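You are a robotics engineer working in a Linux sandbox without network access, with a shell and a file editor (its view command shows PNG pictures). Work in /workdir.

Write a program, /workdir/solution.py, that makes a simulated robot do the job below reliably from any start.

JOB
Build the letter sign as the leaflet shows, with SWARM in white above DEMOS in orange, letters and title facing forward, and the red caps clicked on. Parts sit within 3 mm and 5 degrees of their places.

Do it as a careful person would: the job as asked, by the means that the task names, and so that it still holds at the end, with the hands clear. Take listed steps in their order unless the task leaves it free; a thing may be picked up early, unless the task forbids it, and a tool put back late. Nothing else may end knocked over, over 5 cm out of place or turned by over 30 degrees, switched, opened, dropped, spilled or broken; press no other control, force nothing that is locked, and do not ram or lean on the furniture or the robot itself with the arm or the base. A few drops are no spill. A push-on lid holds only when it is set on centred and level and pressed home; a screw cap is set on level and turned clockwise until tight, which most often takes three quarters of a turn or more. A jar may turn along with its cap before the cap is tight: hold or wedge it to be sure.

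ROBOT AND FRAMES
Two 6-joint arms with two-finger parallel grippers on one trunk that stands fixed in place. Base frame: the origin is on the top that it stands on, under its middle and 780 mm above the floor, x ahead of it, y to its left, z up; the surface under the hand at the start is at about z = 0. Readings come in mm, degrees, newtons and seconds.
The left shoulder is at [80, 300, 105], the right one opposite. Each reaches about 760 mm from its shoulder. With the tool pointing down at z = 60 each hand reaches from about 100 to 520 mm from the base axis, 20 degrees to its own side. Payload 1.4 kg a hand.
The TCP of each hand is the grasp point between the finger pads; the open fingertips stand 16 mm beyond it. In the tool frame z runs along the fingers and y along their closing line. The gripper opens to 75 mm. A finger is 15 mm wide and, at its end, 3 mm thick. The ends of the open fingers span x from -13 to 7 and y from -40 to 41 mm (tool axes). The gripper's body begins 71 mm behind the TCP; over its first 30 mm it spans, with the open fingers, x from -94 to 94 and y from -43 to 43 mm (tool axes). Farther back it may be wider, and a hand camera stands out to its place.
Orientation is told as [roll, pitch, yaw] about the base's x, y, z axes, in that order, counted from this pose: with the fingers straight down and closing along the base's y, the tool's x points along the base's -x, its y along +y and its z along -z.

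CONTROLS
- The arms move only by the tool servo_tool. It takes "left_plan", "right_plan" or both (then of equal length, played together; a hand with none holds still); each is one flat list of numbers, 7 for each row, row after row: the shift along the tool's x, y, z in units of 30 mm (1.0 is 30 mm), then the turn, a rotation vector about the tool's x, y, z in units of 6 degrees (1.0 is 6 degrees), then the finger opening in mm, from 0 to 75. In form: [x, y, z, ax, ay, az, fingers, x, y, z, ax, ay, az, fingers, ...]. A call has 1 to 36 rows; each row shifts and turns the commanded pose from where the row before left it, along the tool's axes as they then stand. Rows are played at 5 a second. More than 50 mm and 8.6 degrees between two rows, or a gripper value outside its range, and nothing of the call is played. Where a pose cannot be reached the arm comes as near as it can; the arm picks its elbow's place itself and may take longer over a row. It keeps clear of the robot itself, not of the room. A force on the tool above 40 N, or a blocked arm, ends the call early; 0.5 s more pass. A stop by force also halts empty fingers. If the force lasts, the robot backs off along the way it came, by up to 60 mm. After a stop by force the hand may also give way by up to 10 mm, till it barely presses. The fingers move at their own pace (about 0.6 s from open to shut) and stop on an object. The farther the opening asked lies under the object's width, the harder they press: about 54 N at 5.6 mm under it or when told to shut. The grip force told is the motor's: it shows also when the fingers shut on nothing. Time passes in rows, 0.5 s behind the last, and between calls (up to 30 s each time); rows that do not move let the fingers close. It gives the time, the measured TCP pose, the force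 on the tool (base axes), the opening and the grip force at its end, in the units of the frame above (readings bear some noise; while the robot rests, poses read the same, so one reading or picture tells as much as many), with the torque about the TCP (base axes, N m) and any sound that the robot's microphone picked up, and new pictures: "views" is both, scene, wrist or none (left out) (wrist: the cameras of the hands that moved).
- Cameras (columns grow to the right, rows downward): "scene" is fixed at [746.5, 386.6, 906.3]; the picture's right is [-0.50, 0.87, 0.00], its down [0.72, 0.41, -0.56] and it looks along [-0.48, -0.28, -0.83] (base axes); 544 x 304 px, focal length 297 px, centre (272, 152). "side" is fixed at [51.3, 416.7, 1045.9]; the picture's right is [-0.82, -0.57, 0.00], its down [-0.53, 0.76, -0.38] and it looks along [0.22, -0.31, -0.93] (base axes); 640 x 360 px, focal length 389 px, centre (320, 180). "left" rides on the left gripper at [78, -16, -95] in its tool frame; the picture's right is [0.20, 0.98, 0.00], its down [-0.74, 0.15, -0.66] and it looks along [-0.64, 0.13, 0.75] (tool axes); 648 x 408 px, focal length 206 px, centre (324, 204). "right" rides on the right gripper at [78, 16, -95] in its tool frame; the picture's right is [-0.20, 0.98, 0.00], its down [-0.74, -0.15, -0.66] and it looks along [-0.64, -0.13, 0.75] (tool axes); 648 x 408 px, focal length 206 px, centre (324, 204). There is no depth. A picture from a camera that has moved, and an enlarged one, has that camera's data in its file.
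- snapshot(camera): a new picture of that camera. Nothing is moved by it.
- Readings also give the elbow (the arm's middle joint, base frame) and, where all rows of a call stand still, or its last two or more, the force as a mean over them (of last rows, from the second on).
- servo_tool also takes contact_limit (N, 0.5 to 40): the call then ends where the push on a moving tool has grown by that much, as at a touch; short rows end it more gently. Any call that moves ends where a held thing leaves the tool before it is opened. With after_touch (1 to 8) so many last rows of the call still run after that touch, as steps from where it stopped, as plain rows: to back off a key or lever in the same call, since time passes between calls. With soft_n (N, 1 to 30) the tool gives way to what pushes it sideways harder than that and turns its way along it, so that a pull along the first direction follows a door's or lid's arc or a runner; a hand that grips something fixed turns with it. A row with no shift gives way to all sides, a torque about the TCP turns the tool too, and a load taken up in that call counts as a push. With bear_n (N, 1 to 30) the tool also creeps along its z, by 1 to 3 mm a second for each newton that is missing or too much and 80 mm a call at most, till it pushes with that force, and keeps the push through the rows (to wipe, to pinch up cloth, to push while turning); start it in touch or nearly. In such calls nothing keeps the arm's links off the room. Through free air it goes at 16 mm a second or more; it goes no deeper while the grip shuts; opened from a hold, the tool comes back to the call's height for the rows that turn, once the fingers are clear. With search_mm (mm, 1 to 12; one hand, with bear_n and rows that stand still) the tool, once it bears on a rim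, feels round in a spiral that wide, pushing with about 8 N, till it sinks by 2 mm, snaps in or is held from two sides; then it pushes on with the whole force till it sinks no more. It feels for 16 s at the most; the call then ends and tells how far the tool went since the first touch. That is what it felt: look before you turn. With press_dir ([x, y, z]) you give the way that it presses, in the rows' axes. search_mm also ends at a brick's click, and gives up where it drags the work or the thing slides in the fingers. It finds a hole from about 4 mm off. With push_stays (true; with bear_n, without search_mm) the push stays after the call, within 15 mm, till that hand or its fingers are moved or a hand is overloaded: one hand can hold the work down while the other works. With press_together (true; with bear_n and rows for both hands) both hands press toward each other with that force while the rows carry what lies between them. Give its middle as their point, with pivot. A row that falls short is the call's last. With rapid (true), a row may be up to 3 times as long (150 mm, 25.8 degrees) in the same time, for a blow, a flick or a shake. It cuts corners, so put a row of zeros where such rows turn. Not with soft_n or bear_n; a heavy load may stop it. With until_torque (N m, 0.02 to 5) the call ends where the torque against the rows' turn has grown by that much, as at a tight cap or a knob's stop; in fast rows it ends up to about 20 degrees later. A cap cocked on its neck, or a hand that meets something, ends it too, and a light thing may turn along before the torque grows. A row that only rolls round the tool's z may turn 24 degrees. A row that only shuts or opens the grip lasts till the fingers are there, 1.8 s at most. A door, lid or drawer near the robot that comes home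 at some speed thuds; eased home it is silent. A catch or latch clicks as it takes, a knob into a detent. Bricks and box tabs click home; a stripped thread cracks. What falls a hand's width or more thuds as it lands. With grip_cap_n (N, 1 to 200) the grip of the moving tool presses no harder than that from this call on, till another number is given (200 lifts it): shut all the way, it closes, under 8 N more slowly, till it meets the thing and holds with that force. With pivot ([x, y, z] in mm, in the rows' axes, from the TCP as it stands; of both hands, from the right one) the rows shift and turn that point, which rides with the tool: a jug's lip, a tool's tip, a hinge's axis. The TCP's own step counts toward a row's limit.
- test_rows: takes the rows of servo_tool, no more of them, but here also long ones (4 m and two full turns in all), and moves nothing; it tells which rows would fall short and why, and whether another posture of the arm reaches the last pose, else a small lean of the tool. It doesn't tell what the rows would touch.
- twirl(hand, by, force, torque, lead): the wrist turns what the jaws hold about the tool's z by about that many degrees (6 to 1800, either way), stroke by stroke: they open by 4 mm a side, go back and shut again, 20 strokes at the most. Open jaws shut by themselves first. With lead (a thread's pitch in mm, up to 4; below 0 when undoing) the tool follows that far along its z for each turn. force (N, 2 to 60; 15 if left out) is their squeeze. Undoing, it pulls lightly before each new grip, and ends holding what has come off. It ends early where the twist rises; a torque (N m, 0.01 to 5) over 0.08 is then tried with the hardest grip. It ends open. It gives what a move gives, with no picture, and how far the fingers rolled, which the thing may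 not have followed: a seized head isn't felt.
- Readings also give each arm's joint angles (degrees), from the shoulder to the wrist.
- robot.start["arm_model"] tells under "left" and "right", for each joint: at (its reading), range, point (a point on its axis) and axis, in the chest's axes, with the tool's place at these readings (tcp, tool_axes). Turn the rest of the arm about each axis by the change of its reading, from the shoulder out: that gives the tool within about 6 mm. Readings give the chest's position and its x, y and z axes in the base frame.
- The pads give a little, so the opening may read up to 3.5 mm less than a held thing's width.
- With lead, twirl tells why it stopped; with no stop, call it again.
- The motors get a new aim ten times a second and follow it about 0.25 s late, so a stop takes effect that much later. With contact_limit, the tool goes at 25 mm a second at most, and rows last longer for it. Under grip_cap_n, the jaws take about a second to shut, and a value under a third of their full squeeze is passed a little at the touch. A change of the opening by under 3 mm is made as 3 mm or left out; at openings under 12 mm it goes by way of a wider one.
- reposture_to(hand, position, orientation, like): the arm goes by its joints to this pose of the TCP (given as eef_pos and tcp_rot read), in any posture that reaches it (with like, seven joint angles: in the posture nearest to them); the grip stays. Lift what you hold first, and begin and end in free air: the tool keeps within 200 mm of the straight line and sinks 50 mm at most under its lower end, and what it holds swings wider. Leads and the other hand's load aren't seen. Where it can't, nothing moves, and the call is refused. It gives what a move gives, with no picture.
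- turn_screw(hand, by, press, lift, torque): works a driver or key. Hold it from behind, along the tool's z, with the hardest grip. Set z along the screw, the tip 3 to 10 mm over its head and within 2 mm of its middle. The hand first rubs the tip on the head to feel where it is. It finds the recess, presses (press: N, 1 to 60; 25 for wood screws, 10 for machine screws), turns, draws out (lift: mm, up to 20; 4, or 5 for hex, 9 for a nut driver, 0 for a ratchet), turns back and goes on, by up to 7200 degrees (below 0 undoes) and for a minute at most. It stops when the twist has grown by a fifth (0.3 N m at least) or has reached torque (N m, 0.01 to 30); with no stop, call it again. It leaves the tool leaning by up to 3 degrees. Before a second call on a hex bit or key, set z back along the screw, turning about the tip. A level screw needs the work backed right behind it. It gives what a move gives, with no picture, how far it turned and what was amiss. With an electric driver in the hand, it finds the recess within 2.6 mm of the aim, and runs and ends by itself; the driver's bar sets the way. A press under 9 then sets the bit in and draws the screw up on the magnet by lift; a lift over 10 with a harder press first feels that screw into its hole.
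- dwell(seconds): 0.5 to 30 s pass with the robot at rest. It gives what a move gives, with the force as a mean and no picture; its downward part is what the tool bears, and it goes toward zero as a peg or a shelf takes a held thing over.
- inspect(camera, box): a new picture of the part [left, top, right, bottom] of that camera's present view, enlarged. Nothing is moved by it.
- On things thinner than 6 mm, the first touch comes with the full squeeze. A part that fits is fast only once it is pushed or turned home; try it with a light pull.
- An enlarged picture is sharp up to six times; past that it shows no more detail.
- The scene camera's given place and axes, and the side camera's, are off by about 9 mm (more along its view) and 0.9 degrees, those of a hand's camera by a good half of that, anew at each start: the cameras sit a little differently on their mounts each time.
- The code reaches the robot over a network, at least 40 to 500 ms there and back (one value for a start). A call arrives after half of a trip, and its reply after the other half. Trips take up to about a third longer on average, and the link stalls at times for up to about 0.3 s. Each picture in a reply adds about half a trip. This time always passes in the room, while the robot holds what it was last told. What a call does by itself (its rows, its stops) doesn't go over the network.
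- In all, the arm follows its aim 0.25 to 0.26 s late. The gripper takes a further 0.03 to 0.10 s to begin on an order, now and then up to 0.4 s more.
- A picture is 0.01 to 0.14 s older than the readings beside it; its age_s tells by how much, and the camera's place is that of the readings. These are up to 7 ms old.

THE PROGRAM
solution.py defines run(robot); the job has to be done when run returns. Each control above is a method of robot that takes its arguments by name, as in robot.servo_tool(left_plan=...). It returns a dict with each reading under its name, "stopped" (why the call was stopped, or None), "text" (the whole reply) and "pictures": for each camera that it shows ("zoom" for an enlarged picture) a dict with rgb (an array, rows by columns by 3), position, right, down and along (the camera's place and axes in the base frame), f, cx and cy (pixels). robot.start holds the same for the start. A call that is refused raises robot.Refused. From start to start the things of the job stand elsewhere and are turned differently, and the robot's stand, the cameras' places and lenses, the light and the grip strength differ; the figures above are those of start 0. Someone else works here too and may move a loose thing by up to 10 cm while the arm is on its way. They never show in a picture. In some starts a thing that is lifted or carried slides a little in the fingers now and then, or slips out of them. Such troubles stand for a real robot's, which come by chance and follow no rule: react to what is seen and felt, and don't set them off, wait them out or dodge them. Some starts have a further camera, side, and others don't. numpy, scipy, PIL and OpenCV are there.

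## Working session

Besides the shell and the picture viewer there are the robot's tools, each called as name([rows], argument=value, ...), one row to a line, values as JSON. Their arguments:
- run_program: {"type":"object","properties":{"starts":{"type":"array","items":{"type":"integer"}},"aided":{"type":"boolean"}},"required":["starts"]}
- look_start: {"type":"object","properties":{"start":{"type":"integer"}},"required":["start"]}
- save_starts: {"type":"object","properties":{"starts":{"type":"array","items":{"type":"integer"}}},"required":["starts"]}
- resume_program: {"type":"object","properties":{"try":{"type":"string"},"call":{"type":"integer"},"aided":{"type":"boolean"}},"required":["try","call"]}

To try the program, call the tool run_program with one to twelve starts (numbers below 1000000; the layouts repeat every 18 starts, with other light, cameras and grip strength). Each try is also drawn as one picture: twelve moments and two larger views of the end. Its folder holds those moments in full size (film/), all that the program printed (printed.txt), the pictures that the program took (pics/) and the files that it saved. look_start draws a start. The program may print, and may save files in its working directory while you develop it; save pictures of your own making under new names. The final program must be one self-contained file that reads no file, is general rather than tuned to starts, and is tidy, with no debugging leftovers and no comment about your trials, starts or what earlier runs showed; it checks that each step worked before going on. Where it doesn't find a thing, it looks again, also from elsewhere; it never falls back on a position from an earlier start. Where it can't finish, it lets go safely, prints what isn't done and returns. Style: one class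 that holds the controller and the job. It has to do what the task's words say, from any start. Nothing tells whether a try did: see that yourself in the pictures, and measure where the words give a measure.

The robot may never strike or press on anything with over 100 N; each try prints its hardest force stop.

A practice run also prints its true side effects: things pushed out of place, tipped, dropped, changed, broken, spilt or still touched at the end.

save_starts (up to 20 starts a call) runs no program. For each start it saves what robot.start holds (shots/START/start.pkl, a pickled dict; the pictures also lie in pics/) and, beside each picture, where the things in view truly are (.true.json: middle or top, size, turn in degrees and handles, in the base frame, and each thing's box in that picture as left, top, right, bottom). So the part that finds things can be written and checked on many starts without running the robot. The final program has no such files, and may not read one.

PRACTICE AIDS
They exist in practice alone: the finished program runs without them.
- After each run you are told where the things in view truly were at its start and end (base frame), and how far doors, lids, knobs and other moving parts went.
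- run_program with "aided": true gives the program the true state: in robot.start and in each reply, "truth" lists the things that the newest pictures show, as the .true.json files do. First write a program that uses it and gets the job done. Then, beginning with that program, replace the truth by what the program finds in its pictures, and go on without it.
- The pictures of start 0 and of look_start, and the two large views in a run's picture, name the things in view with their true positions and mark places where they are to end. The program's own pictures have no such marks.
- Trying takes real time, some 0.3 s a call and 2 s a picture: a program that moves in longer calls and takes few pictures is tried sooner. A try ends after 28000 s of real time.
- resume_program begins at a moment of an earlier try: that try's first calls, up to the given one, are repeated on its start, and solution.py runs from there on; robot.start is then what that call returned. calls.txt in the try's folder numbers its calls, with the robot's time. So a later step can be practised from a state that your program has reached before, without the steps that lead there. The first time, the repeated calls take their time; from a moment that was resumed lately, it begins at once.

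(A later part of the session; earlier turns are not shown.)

```bash
cd /workdir; cat src/p2_shapes.py src/p7_motion.py
```

```text
# ---------------------------------------------------------------- the parts

GRAIN = 0.4
SKIM = cv2.getStructuringElement(cv2.MORPH_ELLIPSE, (5, 5))
CHANCE = np.random.default_rng(0)
ON_EDGE = turn(0, 90)[:3, :3]


def rectangle(width, depth, x=0.0, y=0.0):
    return np.array([[-width, -depth], [width, -depth], [width, depth], [-width, depth]]) / 2 + [x, y]


def circle(diameter, x=0.0, y=0.0):
    angle = np.arange(24) * np.pi / 12
    return np.c_[np.cos(angle), np.sin(angle)] * diameter / 2 + [x, y]


def mirrored(half):
    return half + [(-x, y) for x, y in half[::-1] if x]


def prism_edges(outline, low, high, outward):
    """Points on a prism's edges: place, direction, and the normals of the two faces that meet there."""
    sides = np.c_[np.roll(outline, -1, 0) - outline, np.zeros(len(outline))]
    along, up = unit(sides), np.array([0, 0, 1.0])
    normals = np.cross(along, up) * outward * np.sign(np.cross(np.c_[outline, sides[:, 2]], sides)[:, 2].sum())
    rims, corners = [], []
    for i, corner in enumerate(outline):
        length = np.linalg.norm(sides[i])
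        count = max(1, round(length / (2 + length / 60)))
        for part, level in itertools.product((np.arange(count) + 0.5) / count, (low, high)):
            rims.append([np.r_[corner, level] + part * sides[i], along[i], normals[i], up])
        count = max(1, round((high - low) / 2))
        for part in (np.arange(count) + 0.5) / count:
            corners.append([np.r_[corner, low + part * (high - low)], up, normals[i], normals[i - 1]])
    return np.array(rims), np.array(corners)


def solid(filled, cut=(), axes=np.eye(3)):
    """A shape from prisms (outline, low, high) along the last of the axes: its edges and its bulk."""
    prisms = [(np.array(outline, float), low, high, i < len(filled))
              for i, (outline, low, high) in enumerate([*filled, *cut])]
    ends = np.vstack([np.c_[outline, np.full(len(outline), level)] for outline, *levels, _ in prisms for level in levels])
    box = np.array([ends.min(0), ends.max(0)])
    size = np.ceil((box[1] - box[0] + 4) / GRAIN).astype(int)[1::-1]
    floor, roof = np.full(size, 1e3, "f4"), np.full(size, -1e3, "f4")
    for outline, low, high, fills in prisms:
        corners = np.round(((outline - box[0, :2] + 2) / GRAIN - 0.5) * 16).astype("i4")
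        area = cv2.fillPoly(np.zeros(size, "u1"), [corners], 1, shift=4) > 0
        if fills:
            floor[area], roof[area] = np.minimum(floor[area], low), np.maximum(roof[area], high)
        else:
            from_above, from_below = area & (high >= roof), area & (low <= floor)
            roof[from_above], floor[from_below] = low, high
    shape = Record(axes=axes, box=box, floor=cv2.dilate(floor, SKIM) + 0.3, roof=cv2.erode(roof, SKIM) - 0.3)
    rims, corners = map(np.concatenate, zip(*[prism_edges(*prism[:3], 1 if prism[3] else -1) for prism in prisms]))
    (above, above_out), (below, below_out) = [
        [inside(shape, rims[:, 0] + [0, 0, up] + out * rims[:, 2]) for out in (-1.2, 1.2)] for up in (1, -1)]
    roofed, floored = above & above_out, below & below_out
    rims[roofed | (above & ~below), 3] *= -1
    edges = np.concatenate([rims, corners])
    keep = ~inside(shape, edges[:, 0]) & ~np.r_[roofed & floored, np.zeros(len(corners), bool)]
    shape.hollow = np.r_[roofed | floored, np.zeros(len(corners), bool)][keep]
    shape.points, shape.tangents, *shape.normals = np.swapaxes(edges[keep] @ axes.T, 0, 1)
    shape.round = (shape.normals[0] * shape.normals[1]).sum(1) > 0.85
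    bulk = lattice(*[np.linspace(low + 2, high - 2, round((high - low) / 5) + 1) for low, high in box.T])
    deep = np.all([inside(shape, bulk + off) for off in lattice([-1, 1], [-1, 1], [0])], 0)
    shape.core = CHANCE.permutation(bulk[deep]) @ axes.T
    shape.middle = axes @ box.mean(0)
    shape.size = abs(axes @ (box[1] - box[0]))
    shape.radius = np.linalg.norm(shape.size) / 2
    spans = [np.array([[*outline.min(0), low], [*outline.max(0), high]]) for outline, low, high, fills in prisms if fills]
    shape.boxes = [(shift(*axes @ span.mean(0)), abs(axes @ (span[1] - span[0])) / 2) for span in spans]
    shape.corners = shape.middle + lattice(*[[-0.5, 0.5]] * 3) * shape.size
    shape.outlooks = np.full((9 ** 3, 40), -1)
    return shape


def inside(shape, points):
    """Whether points, told along the prisms' axes, lie in the shape's bulk."""
    cell = ((points[..., :2] - shape.box[0, :2] + 2) / GRAIN).astype(int)
    at = cell[..., 1].clip(0, shape.floor.shape[0] - 1), cell[..., 0].clip(0, shape.floor.shape[1] - 1)
    return (points[..., 2] > shape.floor[at]) & (points[..., 2] < shape.roof[at])


def hides(shape, points, eye):
    """Whether the shape stands between the eye and each point (both in the shape's frame)."""
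    points = points @ shape.axes
    rays = eye @ shape.axes - points + 1e-9
    walls = (shape.box[:, None] - points) / rays
    enter, leave = walls.min(0).max(1).clip(0), walls.max(0).min(1).clip(None, 1)
    hidden = leave > enter
    if not hidden.any():
        return hidden
    steps = enter[hidden, None] + (leave - enter)[hidden, None] * np.linspace(0.08, 1, 20) ** 1.6
    hidden[hidden] = inside(shape, points[hidden, None] + steps[..., None] * rays[hidden, None]).any(1)
    return hidden


def edges_toward(shape, eye):
    """The numbers of the edge points that show from a place in the shape's frame."""
    rays = unit(eye - shape.points)
    first, second = ((rays * normals).sum(1) for normals in shape.normals)
    lit = np.where(shape.hollow, np.minimum(first, second), np.maximum(first, second)) > 0.03
    chosen = np.flatnonzero(np.where(shape.round, first * second < 0, lit))
    return chosen[~hides(shape, shape.points[chosen], eye)]


GLYPHS = {
    "S": [[(-17.4, 24.3), (-6.1, 25.1), (-4.9, 21.9), (-1.3, 20.5), (4.2, 20.9), (6, 24), (3.6, 26.9), (-8, 30.7),
           (-13.3, 33.6), (-16.3, 40.1), (-15.1, 45.7), (-9.8, 50.6), (-0.6, 52.2), (9, 50.9), (14.6, 46.3),
           (16.4, 40.6), (5.7, 39.9), (4.6, 42.8), (1.1, 44.3), (-4, 43.9), (-5.6, 41.6), (-4.1, 39.2), (8.3, 35),
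           (15.4, 30), (17.6, 23.4), (15.6, 17.7), (9.2, 13.1), (0, 11.8), (-8.6, 12.8), (-15, 17.3)]],
    "W": [mirrored([(0, 36), (5.4, 12), (16.5, 12), (24.9, 52), (14.1, 52), (10.5, 30), (5.3, 52)])],
    "A": [mirrored([(6.7, 19), (9.1, 12), (20.9, 12), (6.7, 51.8)]), mirrored([(4.3, 28), (0, 42)])],
    "R": [[(-18.6, 52), (2, 52), (7.9, 51.6), (13, 49.2), (16.1, 45.1), (16.8, 40.3), (15.6, 36), (12.3, 32.2),
           (8.4, 30.5), (18.7, 12), (5, 12), (-4.1, 28.4), (-6.7, 28.4), (-6.7, 12), (-18.6, 12)],
          [(-6.7, 44.4), (0.6, 44.4), (3.5, 43.4), (5, 40.6), (4, 37.4), (0.6, 35.7), (-6.7, 35.7)]],
    "M": [mirrored([(0, 29.4), (5.3, 51.9), (20.7, 51.9), (20.7, 12), (10.7, 12), (10.7, 40.2), (4.2, 12)])],
    "D": [[(-18, 52), (-0.6, 52), (4.4, 51.5), (9.9, 49.4), (14.4, 45.3), (17.4, 39.3), (18.2, 32), (17.4, 24.8),
           (14.5, 19), (9.8, 14.9), (4.6, 12.6), (-1, 12), (-18, 12)],
          [(-6.3, 43.3), (-2.1, 43.3), (1.6, 42.3), (4.6, 39.2), (6.2, 32.2), (4.8, 25.6), (1.8, 22), (-2.1, 20.9),
           (-6.3, 20.9)]],
    "E": [[(-16.4, 52), (15.7, 52), (15.7, 43.7), (-4.7, 43.7), (-4.7, 36.7), (13.7, 36.7), (13.7, 28.3),
           (-4.7, 28.3), (-4.7, 20.9), (16.4, 20.9), (16.4, 12), (-16.4, 12)]],
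    "O": [mirrored([(0, 52.3), (6.8, 51.7), (12.2, 49.5), (16.6, 45.4), (19.4, 39.2), (20.1, 32.3), (19.4, 25.4),
                    (16.7, 19.2), (12.4, 15.1), (7, 12.6), (0, 11.9)]),
          mirrored([(0, 43.5), (3.6, 42.4), (6.8, 39), (8.2, 32.4), (6.9, 25.8), (3.8, 22), (0, 20.9)])],
}
PITCH, PIN_X = 58.0, 161.0
UPRIGHT = np.eye(4)[None]
HALF_TURNS = turn(2, [0, 180])
FLIPS = np.array([np.eye(4), turn(2, 180), turn(0, 180), turn(1, 180)])
FINGER_GAP, RELEASE_GAP = 5, 3


def grasps_of(shape, grips):
    """The tool's poses on a part, leaning all ways about the closing line. A grip: the axis that the fingers
    close along, the width there, the middle of the place to hold, how far the tips reach past it, its cost."""
    poses, facts = [], []
    for (axis, width, middle, reach, cost), flip in itertools.product(grips, (0, 180)):
        leans = turn(1, np.arange(-180, 180, 6)) @ shift(z=reach - FINGER[0, 0])
        poses += list(shift(*middle) @ turn(2, flip + 90 * (1 - axis)) @ DOWN @ leans)
        facts += [(width, cost)] * len(leans)
    poses, (widths, costs) = np.reshape(poses, (-1, 4, 4)), np.reshape(facts, (-1, 2)).T
    free = clearances(carry(poses, skin_at(widths + 2 * FINGER_GAP)), shape.boxes).min(1) > 3 if grips else []
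    return Record(poses=poses[free], widths=widths[free], costs=costs[free])


def kind(name, colour, shape, rests=UPRIGHT, alike=UPRIGHT, twins=UPRIGHT, grips=(), face=2, weight=0.1):
    """A kind of part. rests: how it can lie, the common ways first; alike: turns that leave it the same;
    twins: moves about its middle that leave it much alike; face: the axis along which one tells them apart."""
    settled = [np.eye(4)]
    for rest in rests[1:]:
        x, y, _ = carry(rest, shape.middle)
        settled.append(shift(-x, -y, -carry(rest, shape.points)[:, 2].min()) @ rest)
    return Record(name=name, colour=colour, shape=shape, rests=settled, alike=alike, face=face, weight=weight,
                  twins=shift(*shape.middle) @ twins @ shift(*-shape.middle), grasps=grasps_of(shape, grips))


def letter(glyph, colour):
    outer, *holes = GLYPHS[glyph]
    shape = solid([(rectangle(50, 10.5, 0, 6.75), -12, 12), (outer, -10.9, 10.9)],
                  [(hole, -12, 12) for hole in holes], ON_EDGE)
    return kind(f"{colour} {glyph}", colour, shape, [np.eye(4), *turn(0, [-88.6, 88.6]), *turn(1, [98, -98])],
                HALF_TURNS if glyph in "AMOW" else UPRIGHT, FLIPS, face=1, weight=0.25,
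                grips=[(1, 21.8, (0, 0, 42), 14, 0), (1, 21.8, (0, 0, 42), 8, 0.3), (1, 21.8, (0, 0, 46), 8, 0.7),
                       (0, 50, (0, 0, 8), 0.5, 1.8)])


BOARD = kind("board", "wood", solid([(rectangle(808, 277), 0, BOARD_TOP)]))
BASE = kind("base", "grey", solid(
    [(rectangle(360, 125), 0.5, 16)] + [(circle(8, x, -18), 16, 43) for x in (-PIN_X, PIN_X)],
    [(rectangle(25.2, 25.2, x, 38), 6, 16) for x in (-PIN_X, PIN_X)] + [(rectangle(59.2, 15.2, 0, -50.2), 6, 16)]),
    twins=HALF_TURNS)
RAIL = kind("rail", "blue", solid(
    [(rectangle(350, 38), 0.55, 15.75)],
    [(rectangle(51.2, 25.2, i * PITCH), 8, 16) for i in range(-2, 3)] + [(circle(9.2, x), 0, 16) for x in (-PIN_X, PIN_X)]),
    alike=HALF_TURNS, twins=np.array([shift(i * PITCH) for i in (0, -1, 1)]), weight=1.2,
    grips=[(1, 38, (x, 0, 10), 5.5, abs(x) / 25) for x in (0, -20, 20, -45, 45)] + [(1, 38, (0, 0, 10), 3, 0.5)])
TITLE = kind("title", "grey", solid([(rectangle(58, 14), 1, 28), (rectangle(54, 0.4, 0, -7), 13, 26)]),
             [np.eye(4), *turn(0, [-90, 90]), turn(1, 90)], twins=FLIPS, face=1,
             grips=[(1, 14, (0, 0, 21), 7, 0), (0, 58, (0, 0, 18), 2, 1), (0, 58, (0, 0, 11), 1, 1.5), (0, 58, (0, 0, 21), -1.5, 2)])
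RISER = kind("riser", "grey", solid([(rectangle(24, 24), 1.5, 70), (circle(8), 70, 97)]),
             turn(0, [0, 90]), turn(2, np.arange(0, 360, 90)), weight=0.4, grips=[(0, 24, (0, 0, 53), 5, 0)])
CAP = kind("cap", "red", solid([(circle(18), 0, 18.7)], [(circle(8.5), 0, 13)]),
           turn(0, [0, 90, 180]), turn(2, np.arange(0, 360, 15)), turn(0, [0, 180, 90, -90]),
           grips=[(0, 18, (0, 0, 10), 4.5, 0), (0, 18, (0, 0, 10), 2.5, 0.5)])
TITLE_PRINT = lattice([0.0], np.arange(17, 23), np.arange(-24, 25))[:, [2, 0, 1]].reshape(6, -1, 3) - [0, 7, 0]
UPPER_WORD = [letter(glyph, "white") for glyph in "SWARM"]
LOWER_WORD = [letter(glyph, "orange") for glyph in "DEMOS"]
LETTERS = UPPER_WORD + LOWER_WORD
KIT = [BASE, TITLE, RISER, RISER, RAIL, RAIL, *[CAP] * 4, *LETTERS]


def sign_seats():
    """The places of the parts in the leaflet's order, each on the part of another seat. depth: how far the part
    goes in; releases: (height, forward tilt, cost) at which it may be let go where the hand lacks room."""
    seats = []

    def add(name, kind, on, place, depth, releases=(), pins=()):
        seats.append(Record(name=name, kind=kind, on=on, pose=shift(*place), depth=depth,
                            releases=[(0, 0, 0), *releases], pins=pins, part=None))
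        return seats[-1]

    ends = (("left", -PIN_X), ("right", PIN_X))
    base = add("base", BASE, None, (0, 0, 0), 0)
    add("title", TITLE, base, (0, -50.2, 6), 10)
    risers = [add(f"{end} riser", RISER, base, (x, 38, 6), 10) for end, x in ends]
    upper = add("upper rail", RAIL, base, (0, 38, 76), 28, pins=risers)
    lower = add("lower rail", RAIL, base, (0, -18, 16), 28, [(17, 4, 1), (21, 5, 1.5)])
    for riser, (end, x) in zip(risers, ends):
        add(f"lower {end} cap", CAP, base, (x, -18, 32), 12)
        add(f"upper {end} cap", CAP, riser, (0, 0, 86), 12)
    for word, rail in ((UPPER_WORD, upper), (LOWER_WORD, lower)):
        for i, kind in enumerate(word):
            add(kind.name, kind, rail, ((i - 2) * PITCH, 0, 8), 8, [(2, 3, 0.7)])
    return seats

    # ------------------------------------------------------------ room to move in

    def tools_at(self, arm, joints):
        """Where the tool truly is at these readings."""
        pose = self.pose(arm.links[0].parent)
        for i, (link, before, axis) in enumerate(zip(arm.links, (np.eye(4), *LINKS), JOINT_AXES)):
            pose = pose @ before @ turn(axis, joints[..., i]) @ link.error
        return pose @ (arm.flange.step @ arm.flange.error @ arm.tool.error)

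    def joints_for(self, arm, tools, rounds=4):
        """The readings at which the tool truly has these poses; NaN where they are out of reach."""
        joints = backward(arm.side, tools)
        for _ in range(rounds):
            joints = backward(arm.side, forward(arm.side, joints) @ inverse(self.tools_at(arm, joints)) @ tools)
        return joints

    def part_boxes(self, without=()):
        return [(pose @ place, half) for shape, pose in self.bodies([self.board, *without]) for place, half in shape.boxes]

    def obstacles(self, arm, without=(), ground=True):
        """The boxes that a hand keeps clear of. The other arm counts as parked."""
        behind = self.site @ shift(0, BOARD.shape.size[1] / 2 + 10) @ turn(0, 60)
        boxes = [(behind @ shift(0, 250, -100), (900, 250, 100)), (shift(0, 0, 500), (68, 48, 500))]
        for sign, each in zip((1, -1), self.arms):
            foot = shift(*self.pose(each.links[0].parent)[:2, 3])
            boxes += [(self.site @ shift(sign * (self.half_width + 100)), (100, 900, 900)), (foot, (40, 105, 4)), (foot, (44, 44, 140))]
        other = self.arms[arm is self.arms[0]]
        frames = joint_frames(other.side, parked(other.side))
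        boxes += [(frames[-1] @ shift(0, 0, -110), (95, 62, 127)), (frames[2] @ shift(122, 0, 30), (160, 45, 65))]
        if ground:
            boxes += [(shift(z=-100), (2000, 2000, 100)), (self.site @ shift(z=3), BOARD.shape.size / 2)]
        return boxes + self.part_boxes([arm.holds, *without, *self.ignored])

    def cloud(self, arm):
        """Points on a hand and on what it holds, in the tool's frame."""
        if not arm.holds:
            return skin_at(arm.opening)
        points = arm.holds.kind.shape.points
        return np.vstack([skin_at(arm.width), carry(arm.holds.step @ arm.holds.error, points[::len(points) // 160 + 1])])

    def way_out(self, arm, tool, away, least=0):
        """How far the hand has to go from this pose, in this direction, to be in the clear."""
        distances = np.arange(least, least + 100, 4.0)
        tools = np.array([shift(*away * distance) @ tool for distance in distances])
        room = clearances(carry(tools, self.cloud(arm)), self.obstacles(arm)).min(1).clip(None, 13)
        joints = self.joints_for(arm, tools)
        guard = body_gap(joints)
        free = (joint_room(joints) > 1.5) & (guard >= min(guard[0], 3)) & (room >= min(room[0] - 1.5, 4))
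        reached = np.logical_and.accumulate(free)
        return distances[np.argmax(np.where(reached, room, -np.inf))]

    # ------------------------------------------------------------ moving

    def servo(self, arm, rows, **options):
        self.note(self.robot.servo_tool(**{arm.side + "_plan": np.ravel(rows).tolist()}, **options))
        self.snapped |= any(sound in str(self.reply.get("heard")) for sound in ("snap", "click"))
        stopped = self.reply["stopped"]
        if stopped or options:
            self.rejoin(arm, arm.joints)
        if arm.holds and self.reply[arm.side + "_opening"] < arm.width - 6:
            part, arm.holds = arm.holds, None
            self.lose(part)
            raise RuntimeError(f"the {part.kind.name} slipped out of the fingers")
        if stopped and not options:
            raise RuntimeError(stopped)

    def play(self, arm, way):
        """Commands these postures, one a row."""
        rows, way = [], np.clip(way, LOWEST + 0.3, HIGHEST - 0.3)
        for pose in shift(*arm.lead) @ forward(arm.side, way):
            for step in between(arm.aim, pose, int(row_share(arm.aim, pose, 48, 8.3)) + 1):
                twist, arm.aim = to_twist(inverse(arm.aim) @ step), step
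                rows.append([*twist[:3] / 30, *twist[3:] / DEGREE / 6, arm.opening])
        arm.command = way[-1]
        for first in range(0, len(rows), 36):
            self.servo(arm, rows[first:first + 36])

    def rejoin(self, arm, joints):
        """Goes to a posture by its absolute pose, after which the command is known exactly."""
        tool = forward(arm.side, joints)
        self.note(self.robot.reposture_to(
            hand=arm.side, position=tool[:3, 3].tolist(), like=list(self.reply[arm.side + "_joint angles"]),
            orientation=Rotation.from_matrix((tool @ DOWN)[:3, :3]).as_euler("xyz", degrees=True).tolist()))
        arm.command, arm.aim, arm.lead = joints, tool, np.zeros(3)

    def force(self, arm):
        return np.linalg.norm(self.reply[arm.side + "_force"])

    def yielding(self, arm, newtons, point=(0, 0, 0)):
        """How far the joints give way to an upward force at a point of the tool."""
        force = self.pose(arm.tool)[2, :3] * newtons
        return tool_jacobian(arm.side, arm.joints).T @ np.r_[force, np.cross(point, force)] / STIFFNESS

    def sag(self, arm):
        """How much the command has to be ahead for the weight of a held part."""
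        if not arm.holds:
            return np.zeros(6)
        return self.yielding(arm, arm.holds.kind.weight, carry(arm.holds.step @ arm.holds.error, arm.holds.kind.shape.middle))

    def follow(self, arm, way, directions):
        """Goes along these postures, with each joint's command ahead by its dead band.
        What the arm still lacks at the end, in free air, goes into the next commands."""
        self.play(arm, way + self.sag(arm) + arm.bias + directions * dead_band(way[-1]))
        surplus = (way[-1] - arm.joints) * (abs(np.atleast_2d(directions)[-1]) > 0.9)
        lack = (forward(arm.side, way[-1]) - forward(arm.side, arm.joints))[:3, 3]
        if self.force(arm) < 4.5 and abs(surplus).max() < 2.5:
            arm.bias = (arm.bias + 0.07 * surplus.clip(-0.6, 0.6)).clip(-0.4, 0.4)
            arm.lead = (arm.lead + 0.15 * lack + 0.4 * (lack - lack.clip(-1.8, 1.8)) * [1, 1, lack[2] > 0]).clip(-10, 10)

    def glide(self, arm, tool, step=7):
        """Goes straight to a pose."""
        start = self.pose(arm.tool)
        way = self.joints_for(arm, between(start, tool, int(row_share(start, tool, step, step / 4)) + 1))
        if not joint_room(way).min() > 0:
            raise RuntimeError("the pose is out of reach")
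        move = way[-1] - arm.joints
        self.follow(arm, way[[*range(len(way)), -1]], np.sign(move) * ramp(abs(move), 0.02, 0.12))

    def arch(self, arm, goal):
        """A way to a posture that keeps clear of everything, and high where it can."""
        ends, cloud, boxes = np.array([arm.joints, goal]), self.cloud(arm), self.obstacles(arm)
        share = np.linspace(0, 1, 50)[:, None]
        blend = np.hstack([(1 - share) ** 3, 3 * share * (1 - share) ** 2, 3 * share ** 2 * (1 - share), share ** 3])
        lifts = sorted(itertools.product((0, 10, 22, 40), repeat=2), key=sum)
        best = Record(lack=np.inf)
        for i in range(300):
            if i < len(lifts):
                bends = ends - np.outer(lifts[i], [0, 1, 0, 0, 0, 0])
            else:
                bends = best.bends + CHANCE.normal(size=(2, 6)) * CHANCE.choice([0, 0, 0.4, 1.5], (2, 6)) * [10, 8, 12, 12, 10, 40]
            bends = bends.clip(LOWEST + 2, HIGHEST - 2)
            way = blend @ np.array([ends[0], *bends, ends[1]])
            clouds = carry(self.tools_at(arm, way), cloud)
            gone = np.r_[0, np.cumsum(np.linalg.norm(np.diff(clouds, axis=0), axis=2).max(1))]
            gaps, height, lack = clearances(clouds, boxes).min(1), clouds[..., 2].min(1), 0
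            for room, wanted, weight in ((gaps, 24, 1), (body_gap(way), 12, 1), (height, 70, 0.1), (height - self.floor, 24, 0.5)):
                asked = np.minimum(room[0] + 0.2 * gone, room[-1] + 0.2 * (gone[-1] - gone)).clip(None, wanted + 2) - 2
                lack += weight * np.linalg.norm((asked - room).clip(0), 6)
            if lack < best.lack:
                best = Record(lack=lack, bends=bends, way=way, clear=gaps.min() > min(gaps[0], gaps[-1], 10) - 3 - self.leeway)
            if best.clear and best.lack <= i / 12:
                break
        if not best.clear:
            raise LookupError("no clear way was found")
        return best.way

    def travel(self, arm, goal):
        """Goes to a posture through free air. The other arm is parked first."""
        self.note(self.reply)
        if arm is not self.busy:
            self.travel(self.busy, parked(self.busy.side))
        if arm is not self.busy or np.linalg.norm(arm.lead) > 3:
            self.busy = arm
            self.rejoin(arm, arm.joints + self.sag(arm))
        way = self.arch(arm, goal)
        tools = forward(arm.side, way)
        speed = (30, 7) if arm.holds else (42, 7.8)
        rows = np.r_[0, np.cumsum([row_share(*pair, *speed) + 1e-6 for pair in zip(tools, tools[1:])])]
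        steps = np.cumsum([0.3, 0.7, *[1] * max(0, int(rows[-1]) - 1), 0.7, 0.3, 0])
        way = np.array([np.interp(steps / steps[-1] * rows[-1], rows, angles) for angles in way.T]).T
        directions = np.tanh(np.diff(way[:-1], axis=0, prepend=[arm.joints]) / 0.05)
        self.follow(arm, way, directions[[*range(len(directions)), -1]])
        arm.links_at = read_joints(self.reply, arm.side) - PLAY * directions[-1]
        self.note(self.reply)
        shortfall = row_share(forward(arm.side, arm.joints), tools[-1], 8, 2.5)
        if shortfall > 1:
            self.rejoin(arm, arm.joints)
        if shortfall > 2:
            raise LookupError("the arm fell short of its goal")

    def relax(self, arm):
        """Commands the posture that the arm has, so that it presses on nothing."""
        self.play(arm, [arm.joints + self.sag(arm) + arm.bias])

    def set_fingers(self, arm, opening):
        """Opens or shuts the fingers with the arm slack, and tells their opening."""
        self.relax(arm)
        arm.opening = min(opening, WIDE_OPEN)
        self.play(arm, [arm.command] * 2)
        return self.reply[arm.side + "_opening"]

    def withdraw(self, arm, least=0):
        """Lifts what the hand holds, or draws the empty fingers back."""
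        tool = self.pose(arm.tool)
        away = UP if arm.holds else -tool[:3, 2]
        distance = self.way_out(arm, tool, away, least)
        if distance:
            self.glide(arm, shift(*away * distance) @ tool, 10)
```

```bash
cd /workdir; cat src/p5_state.py; cat dev/q4.py
```

```text
# ---------------------------------------------------------------- the robot and its job

JOINT_OFFSETS = (0.5, 0.6, 0.6, 2.5, 1.2, 2.5)
DETOUR = 5
PARTS_HEIGHT, SIGN_HEIGHT = 125, 140
CERTAIN = np.zeros((6, 6))
WANDER = doubts(0.6, 0.17)
PICTURE_FLOOR = doubts(0.15, 0.2)
SIZE_DOUBT = 0.5


class SignBuilder:
    """Arms and parts are frames in one tree, and one Kalman filter holds the doubts about all of them."""

    def __init__(self, robot):
        self.robot, self.reply = robot, robot.start
        self.frames, self.doubt = [], np.zeros((0, 0))
        self.arms = [self.add_arm(side) for side in SIDES]
        self.busy, self.parts, self.board = self.arms[0], [], None
        self.site, self.half_width, self.floor = shift(290) @ turn(2, -90), 450, 0
        self.mishaps, self.lost, self.ignored, self.phantoms, self.leeway = [], [], [], [], 0
        self.seats, self.seat, self.troubled, self.snapped = sign_seats(), None, False, False

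    # ------------------------------------------------------------ what is known

    def add_frame(self, parent, step, doubt, **facts):
        """A frame's pose is its parent's, then its step as planned or read, then its error as estimated."""
        count = len(self.doubt)
        frame = Record(parent=parent, step=step, error=np.eye(4), slot=slice(count, count + 6), **facts)
        self.doubt = np.pad(self.doubt, (0, 6))
        self.doubt[frame.slot, frame.slot] = doubt
        self.frames.append(frame)
        return frame

    def add_arm(self, side):
        links = [self.add_frame(None, shift(*SHOULDER[side]), doubts(6, 0.5))]
        for axis, offset in zip(JOINT_AXES, JOINT_OFFSETS):
            links.append(self.add_frame(links[-1], None, doubts(0.3, 0.1 + offset * np.eye(3)[axis])))
        flange = self.add_frame(links[-1], LINKS[-1], doubts(1, 0.5))
        picture = self.reply["pictures"][side]
        lens = open_view(picture, opening=WIDE_OPEN, mount=inverse(read_tool(self.reply, side)) @ camera_pose(picture))
        mask_hand(lens)
        arm = Record(side=side, links=links[1:], flange=flange, tool=self.add_frame(flange, np.eye(4), WANDER),
                     joints=np.zeros(6), links_at=read_joints(self.reply, side),
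                     command=None, aim=None, bias=np.zeros(6), lead=np.zeros(3),
                     opening=WIDE_OPEN, holds=None, width=0, lens=lens, gains=1, vantages=vantages(side))
        self.set_joints(arm, arm.links_at)
        return arm

    def set_joints(self, arm, joints):
        """Takes a reading in. What was seen of the tool's wander fades with the way that the arm went."""
        for link, before, axis, angle in zip(arm.links, (np.eye(4), *LINKS), JOINT_AXES, joints):
            link.step = before @ turn(axis, angle)
        gone = np.linalg.norm(joints - arm.joints)
        kept, slot = np.exp(-gone / 30 - 0.1 * min(gone, 1)), arm.tool.slot
        arm.joints, arm.tool.error = joints, from_twist(to_twist(arm.tool.error) * kept)
        self.doubt[slot] *= kept
        self.doubt[:, slot] *= kept
        self.doubt[slot, slot] += (1 - kept ** 2) * WANDER

    def note(self, reply):
        """Takes a reply in. A link stays where it is while its motor turns within the play."""
        self.reply = reply
        for arm in self.arms:
            motors = read_joints(reply, arm.side)
            arm.links_at = arm.links_at.clip(motors - PLAY, motors + PLAY)
            self.set_joints(arm, arm.links_at)

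    def pose(self, frame):
        local = frame.step @ frame.error
        return local if frame.parent is None else self.pose(frame.parent) @ local

    def lever(self, frame):
        """How the errors of all frames turn into a twist of this one."""
        lever, below = np.zeros((6, len(self.doubt))), np.eye(4)
        while frame is not None:
            lever[:, frame.slot] = adjoint(inverse(below))
            below, frame = frame.step @ frame.error @ below, frame.parent
        return lever

    def correct(self, change):
        for frame in self.frames:
            frame.error = frame.error @ from_twist(change[frame.slot])

    def settle(self, part, parent, pose, doubt):
        """Lets a part ride on another frame from now on, at this pose in the room."""
        part.parent, part.error = parent, np.eye(4)
        part.step = pose if parent is None else inverse(self.pose(parent)) @ pose
        self.doubt[part.slot] = self.doubt[:, part.slot] = 0
        self.doubt[part.slot, part.slot] = doubt

    def bodies(self, without=()):
        return [(part.kind.shape, self.pose(part)) for part in self.parts if part not in without]

    def measure(self, view, part, slack=CERTAIN, wander=CERTAIN):
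        """Fits one part to a view; None if the view shows too little of it. Its credit falls as the fit strays.
        slack: how far the part may have shifted; wander: doubt about the tool that holds for this view alone."""
        tool, pose = view.arm.tool, self.pose(part)
        seen = sight(view, part.kind.shape, pose, self.bodies([part, self.board]))
        if seen is None:
            return None
        onto = adjoint(inverse(pose) @ self.pose(tool))
        depth = np.r_[carry(inverse(pose), view.pose[:3, 3]) * SIZE_DOUBT / part.kind.shape.radius, 0, 0, 0]
        lever = self.lever(part) - onto @ self.lever(tool)
        floor = PICTURE_FLOOR + np.outer(depth, depth) + onto @ wander @ onto.T
        doubt = lever @ self.doubt @ lever.T + floor + slack
        found = fit([seen], pose, doubt)
        soften, support = np.linalg.inv(np.eye(6) + found.information @ floor), found.support[0].mean()
        return Record(lever=lever, twist=found.twist, information=soften @ found.information, pull=soften @ found.pull,
                      support=support, credit=support - 0.012 * found.twist @ np.linalg.solve(doubt, found.twist))

    def fuse(self, measures):
        """Learns from the measures that agree with each other."""
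        if not measures:
            return
        levers, informations = (np.array([getattr(m, name) for m in measures]) for name in ("lever", "information"))
        twists, pulls = np.array([m.twist for m in measures]), np.array([m.pull for m in measures])
        weights = trust = ramp(np.array([m.support for m in measures]), 0.25, 0.5)
        for patience in (400, 100, 30, 15, 15):
            information = np.vstack(levers).T @ np.vstack(informations * weights[:, None, None] @ levers)
            doubt = np.linalg.solve(np.eye(len(self.doubt)) + self.doubt @ information, self.doubt)
            change = doubt @ np.vstack(levers).T @ (pulls * weights[:, None]).ravel()
            left = twists - levers @ change
            weights = trust / (1 + np.einsum("mi,mij,mj->m", left, informations, left) / patience) ** 2
        self.correct(change)
        self.doubt = (doubt + doubt.T) / 2

    def study(self, view, parts, restless=()):
        """Learns from one view, and tells how well it bears out each part that it shows.
        restless: parts that may have moved, each with a guess at the move and the doubt about that guess."""
        self.revisit(view)
        measures, moves = {part: measure for part in parts if (measure := self.measure(view, part))}, {}
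        to_beat = {part: measure.credit + (0.15 if part.kind is BASE else 0.06) for part, measure in measures.items()}
        for part, guess, slack in restless:
            before, part.error = part.error, part.error @ guess
            moved = part in measures and self.measure(view, part, slack)
            if moved and moved.credit > to_beat[part]:
                measures[part], to_beat[part], moves[part] = moved, moved.credit, (part.error, slack)
            part.error = before
        for part, (error, slack) in moves.items():
            part.error = error
            self.doubt[part.slot, part.slot] += slack
        self.fuse(list(measures.values()))
        self.revisit(view)
        return {part: measure.support for part, measure in measures.items()}

    def calibrate(self, views, rounds):
        """Learns from many views at once. Each round starts from the last one's poses, but doubts them anew."""
        start = self.doubt.copy()
        for _ in range(rounds):
            self.doubt, measures = 0.85 * self.doubt + 0.15 * start, []
            for view in views:
                self.revisit(view)
                for part in self.parts:
                    measures.append(self.measure(view, part, wander=WANDER))
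                    if measures[-1]:
                        measures[-1].lever[:, view.arm.tool.slot] = 0
            self.doubt = start.copy()
            self.fuse([m for m in measures if m])

    def revisit(self, view):
        """Sets the arm's frames back to the moment of a view."""
        self.set_joints(view.arm, view.joints)
        view.pose = self.pose(view.arm.tool) @ view.mount

    def align_views(self, views):
        """Calibrates the arms roughly, so that the blue and the wood lie in the same places in all views."""
        prior, total = np.linalg.inv(self.doubt), np.zeros(len(self.doubt))
        for blur in (3, 3, 2, 2, 1.2, 1.2, 0.8, 0.8):
            levers, information, pull = [], prior.copy(), -prior @ total
            for view in views:
                self.revisit(view)
                levers.append(adjoint(self.pose(view.arm.tool)) @ self.lever(view.arm.tool))
            levers = np.vstack(levers)
            for colour, height in (("blue", BOARD_TOP + 11), ("wood", BOARD_TOP)):
                points = ground_grid(7) + [0, 0, height]
                values, weights, slopes = [], [], []
                for view in views:
                    value, weight = ground_map(view, points, colour)
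                    shown = cv2.GaussianBlur((weight > 0).astype("f4"), None, blur)
                    value = cv2.GaussianBlur(value * (weight > 0), None, blur) / (shown + 1e-6)
                    rays = points - view.pose[:3, 3]
                    slope = np.dstack([*np.gradient(value, 7), 0 * value])
                    slope[..., 2] = -(slope * rays).sum(2) / rays[..., 2]
                    values.append(value.ravel())
                    weights.append((weight * ramp(shown, 0.7, 0.95)).ravel())
                    slopes.append(np.dstack([slope, np.cross(points, slope)]).reshape(-1, 6))
                values, weights, slopes = np.array(values), np.array(weights), np.array(slopes)
                gaps = values - (values * weights).sum(0) / (weights.sum(0) + 1e-6)
                weights = weights / (1 + (gaps / 0.25) ** 2)
                gaps = values - (values * weights).sum(0) / (weights.sum(0) + 1e-6)
                weighted = slopes * weights[..., None]
                shared = np.hstack(weighted) / np.sqrt(weights.sum(0) + 1e-6)[:, None]
                own = block_diag(*np.swapaxes(weighted, 1, 2) @ slopes)
                information += levers.T @ (own - shared.T @ shared) @ levers
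                pull += levers.T @ np.einsum("vgi,vg->vi", weighted, gaps).ravel()
            change = np.linalg.solve(information, pull)
            self.correct(change)
            total += change
        self.doubt = np.linalg.inv(information)
        for view in views:
            self.revisit(view)

from dbg import *
B,_=load_state('/workdir/runs/034_start67/state10.pkl')
B.seat=B.seats[10]
g=B.next_grasp();arm=g.arm;tool=B.pose(g.part)@g.pose
print(g.cost,tool.round(2))
boxes=B.obstacles(arm,[g.part]);n0=len(boxes)-len(B.part_boxes([g.part]))
names=[f'o{i}' for i in range(n0)]+[where(B,p) for p in B.parts if p not in (B.board,g.part) for _ in p.kind.shape.boxes]
for back in (0,5,10,15,20,30,45):
    T=tool@shift(z=-back);P=carry(T,skin_at(32))
    C=clearances(P[:,None],boxes);i,j=np.unravel_index(C.argmin(),C.shape)
    print(back,C.min().round(1),skin_at(32)[i],names[j], [(names[k],C[:,k].min().round(0)) for k in np.argsort(C.min(0))[1:3]])
```

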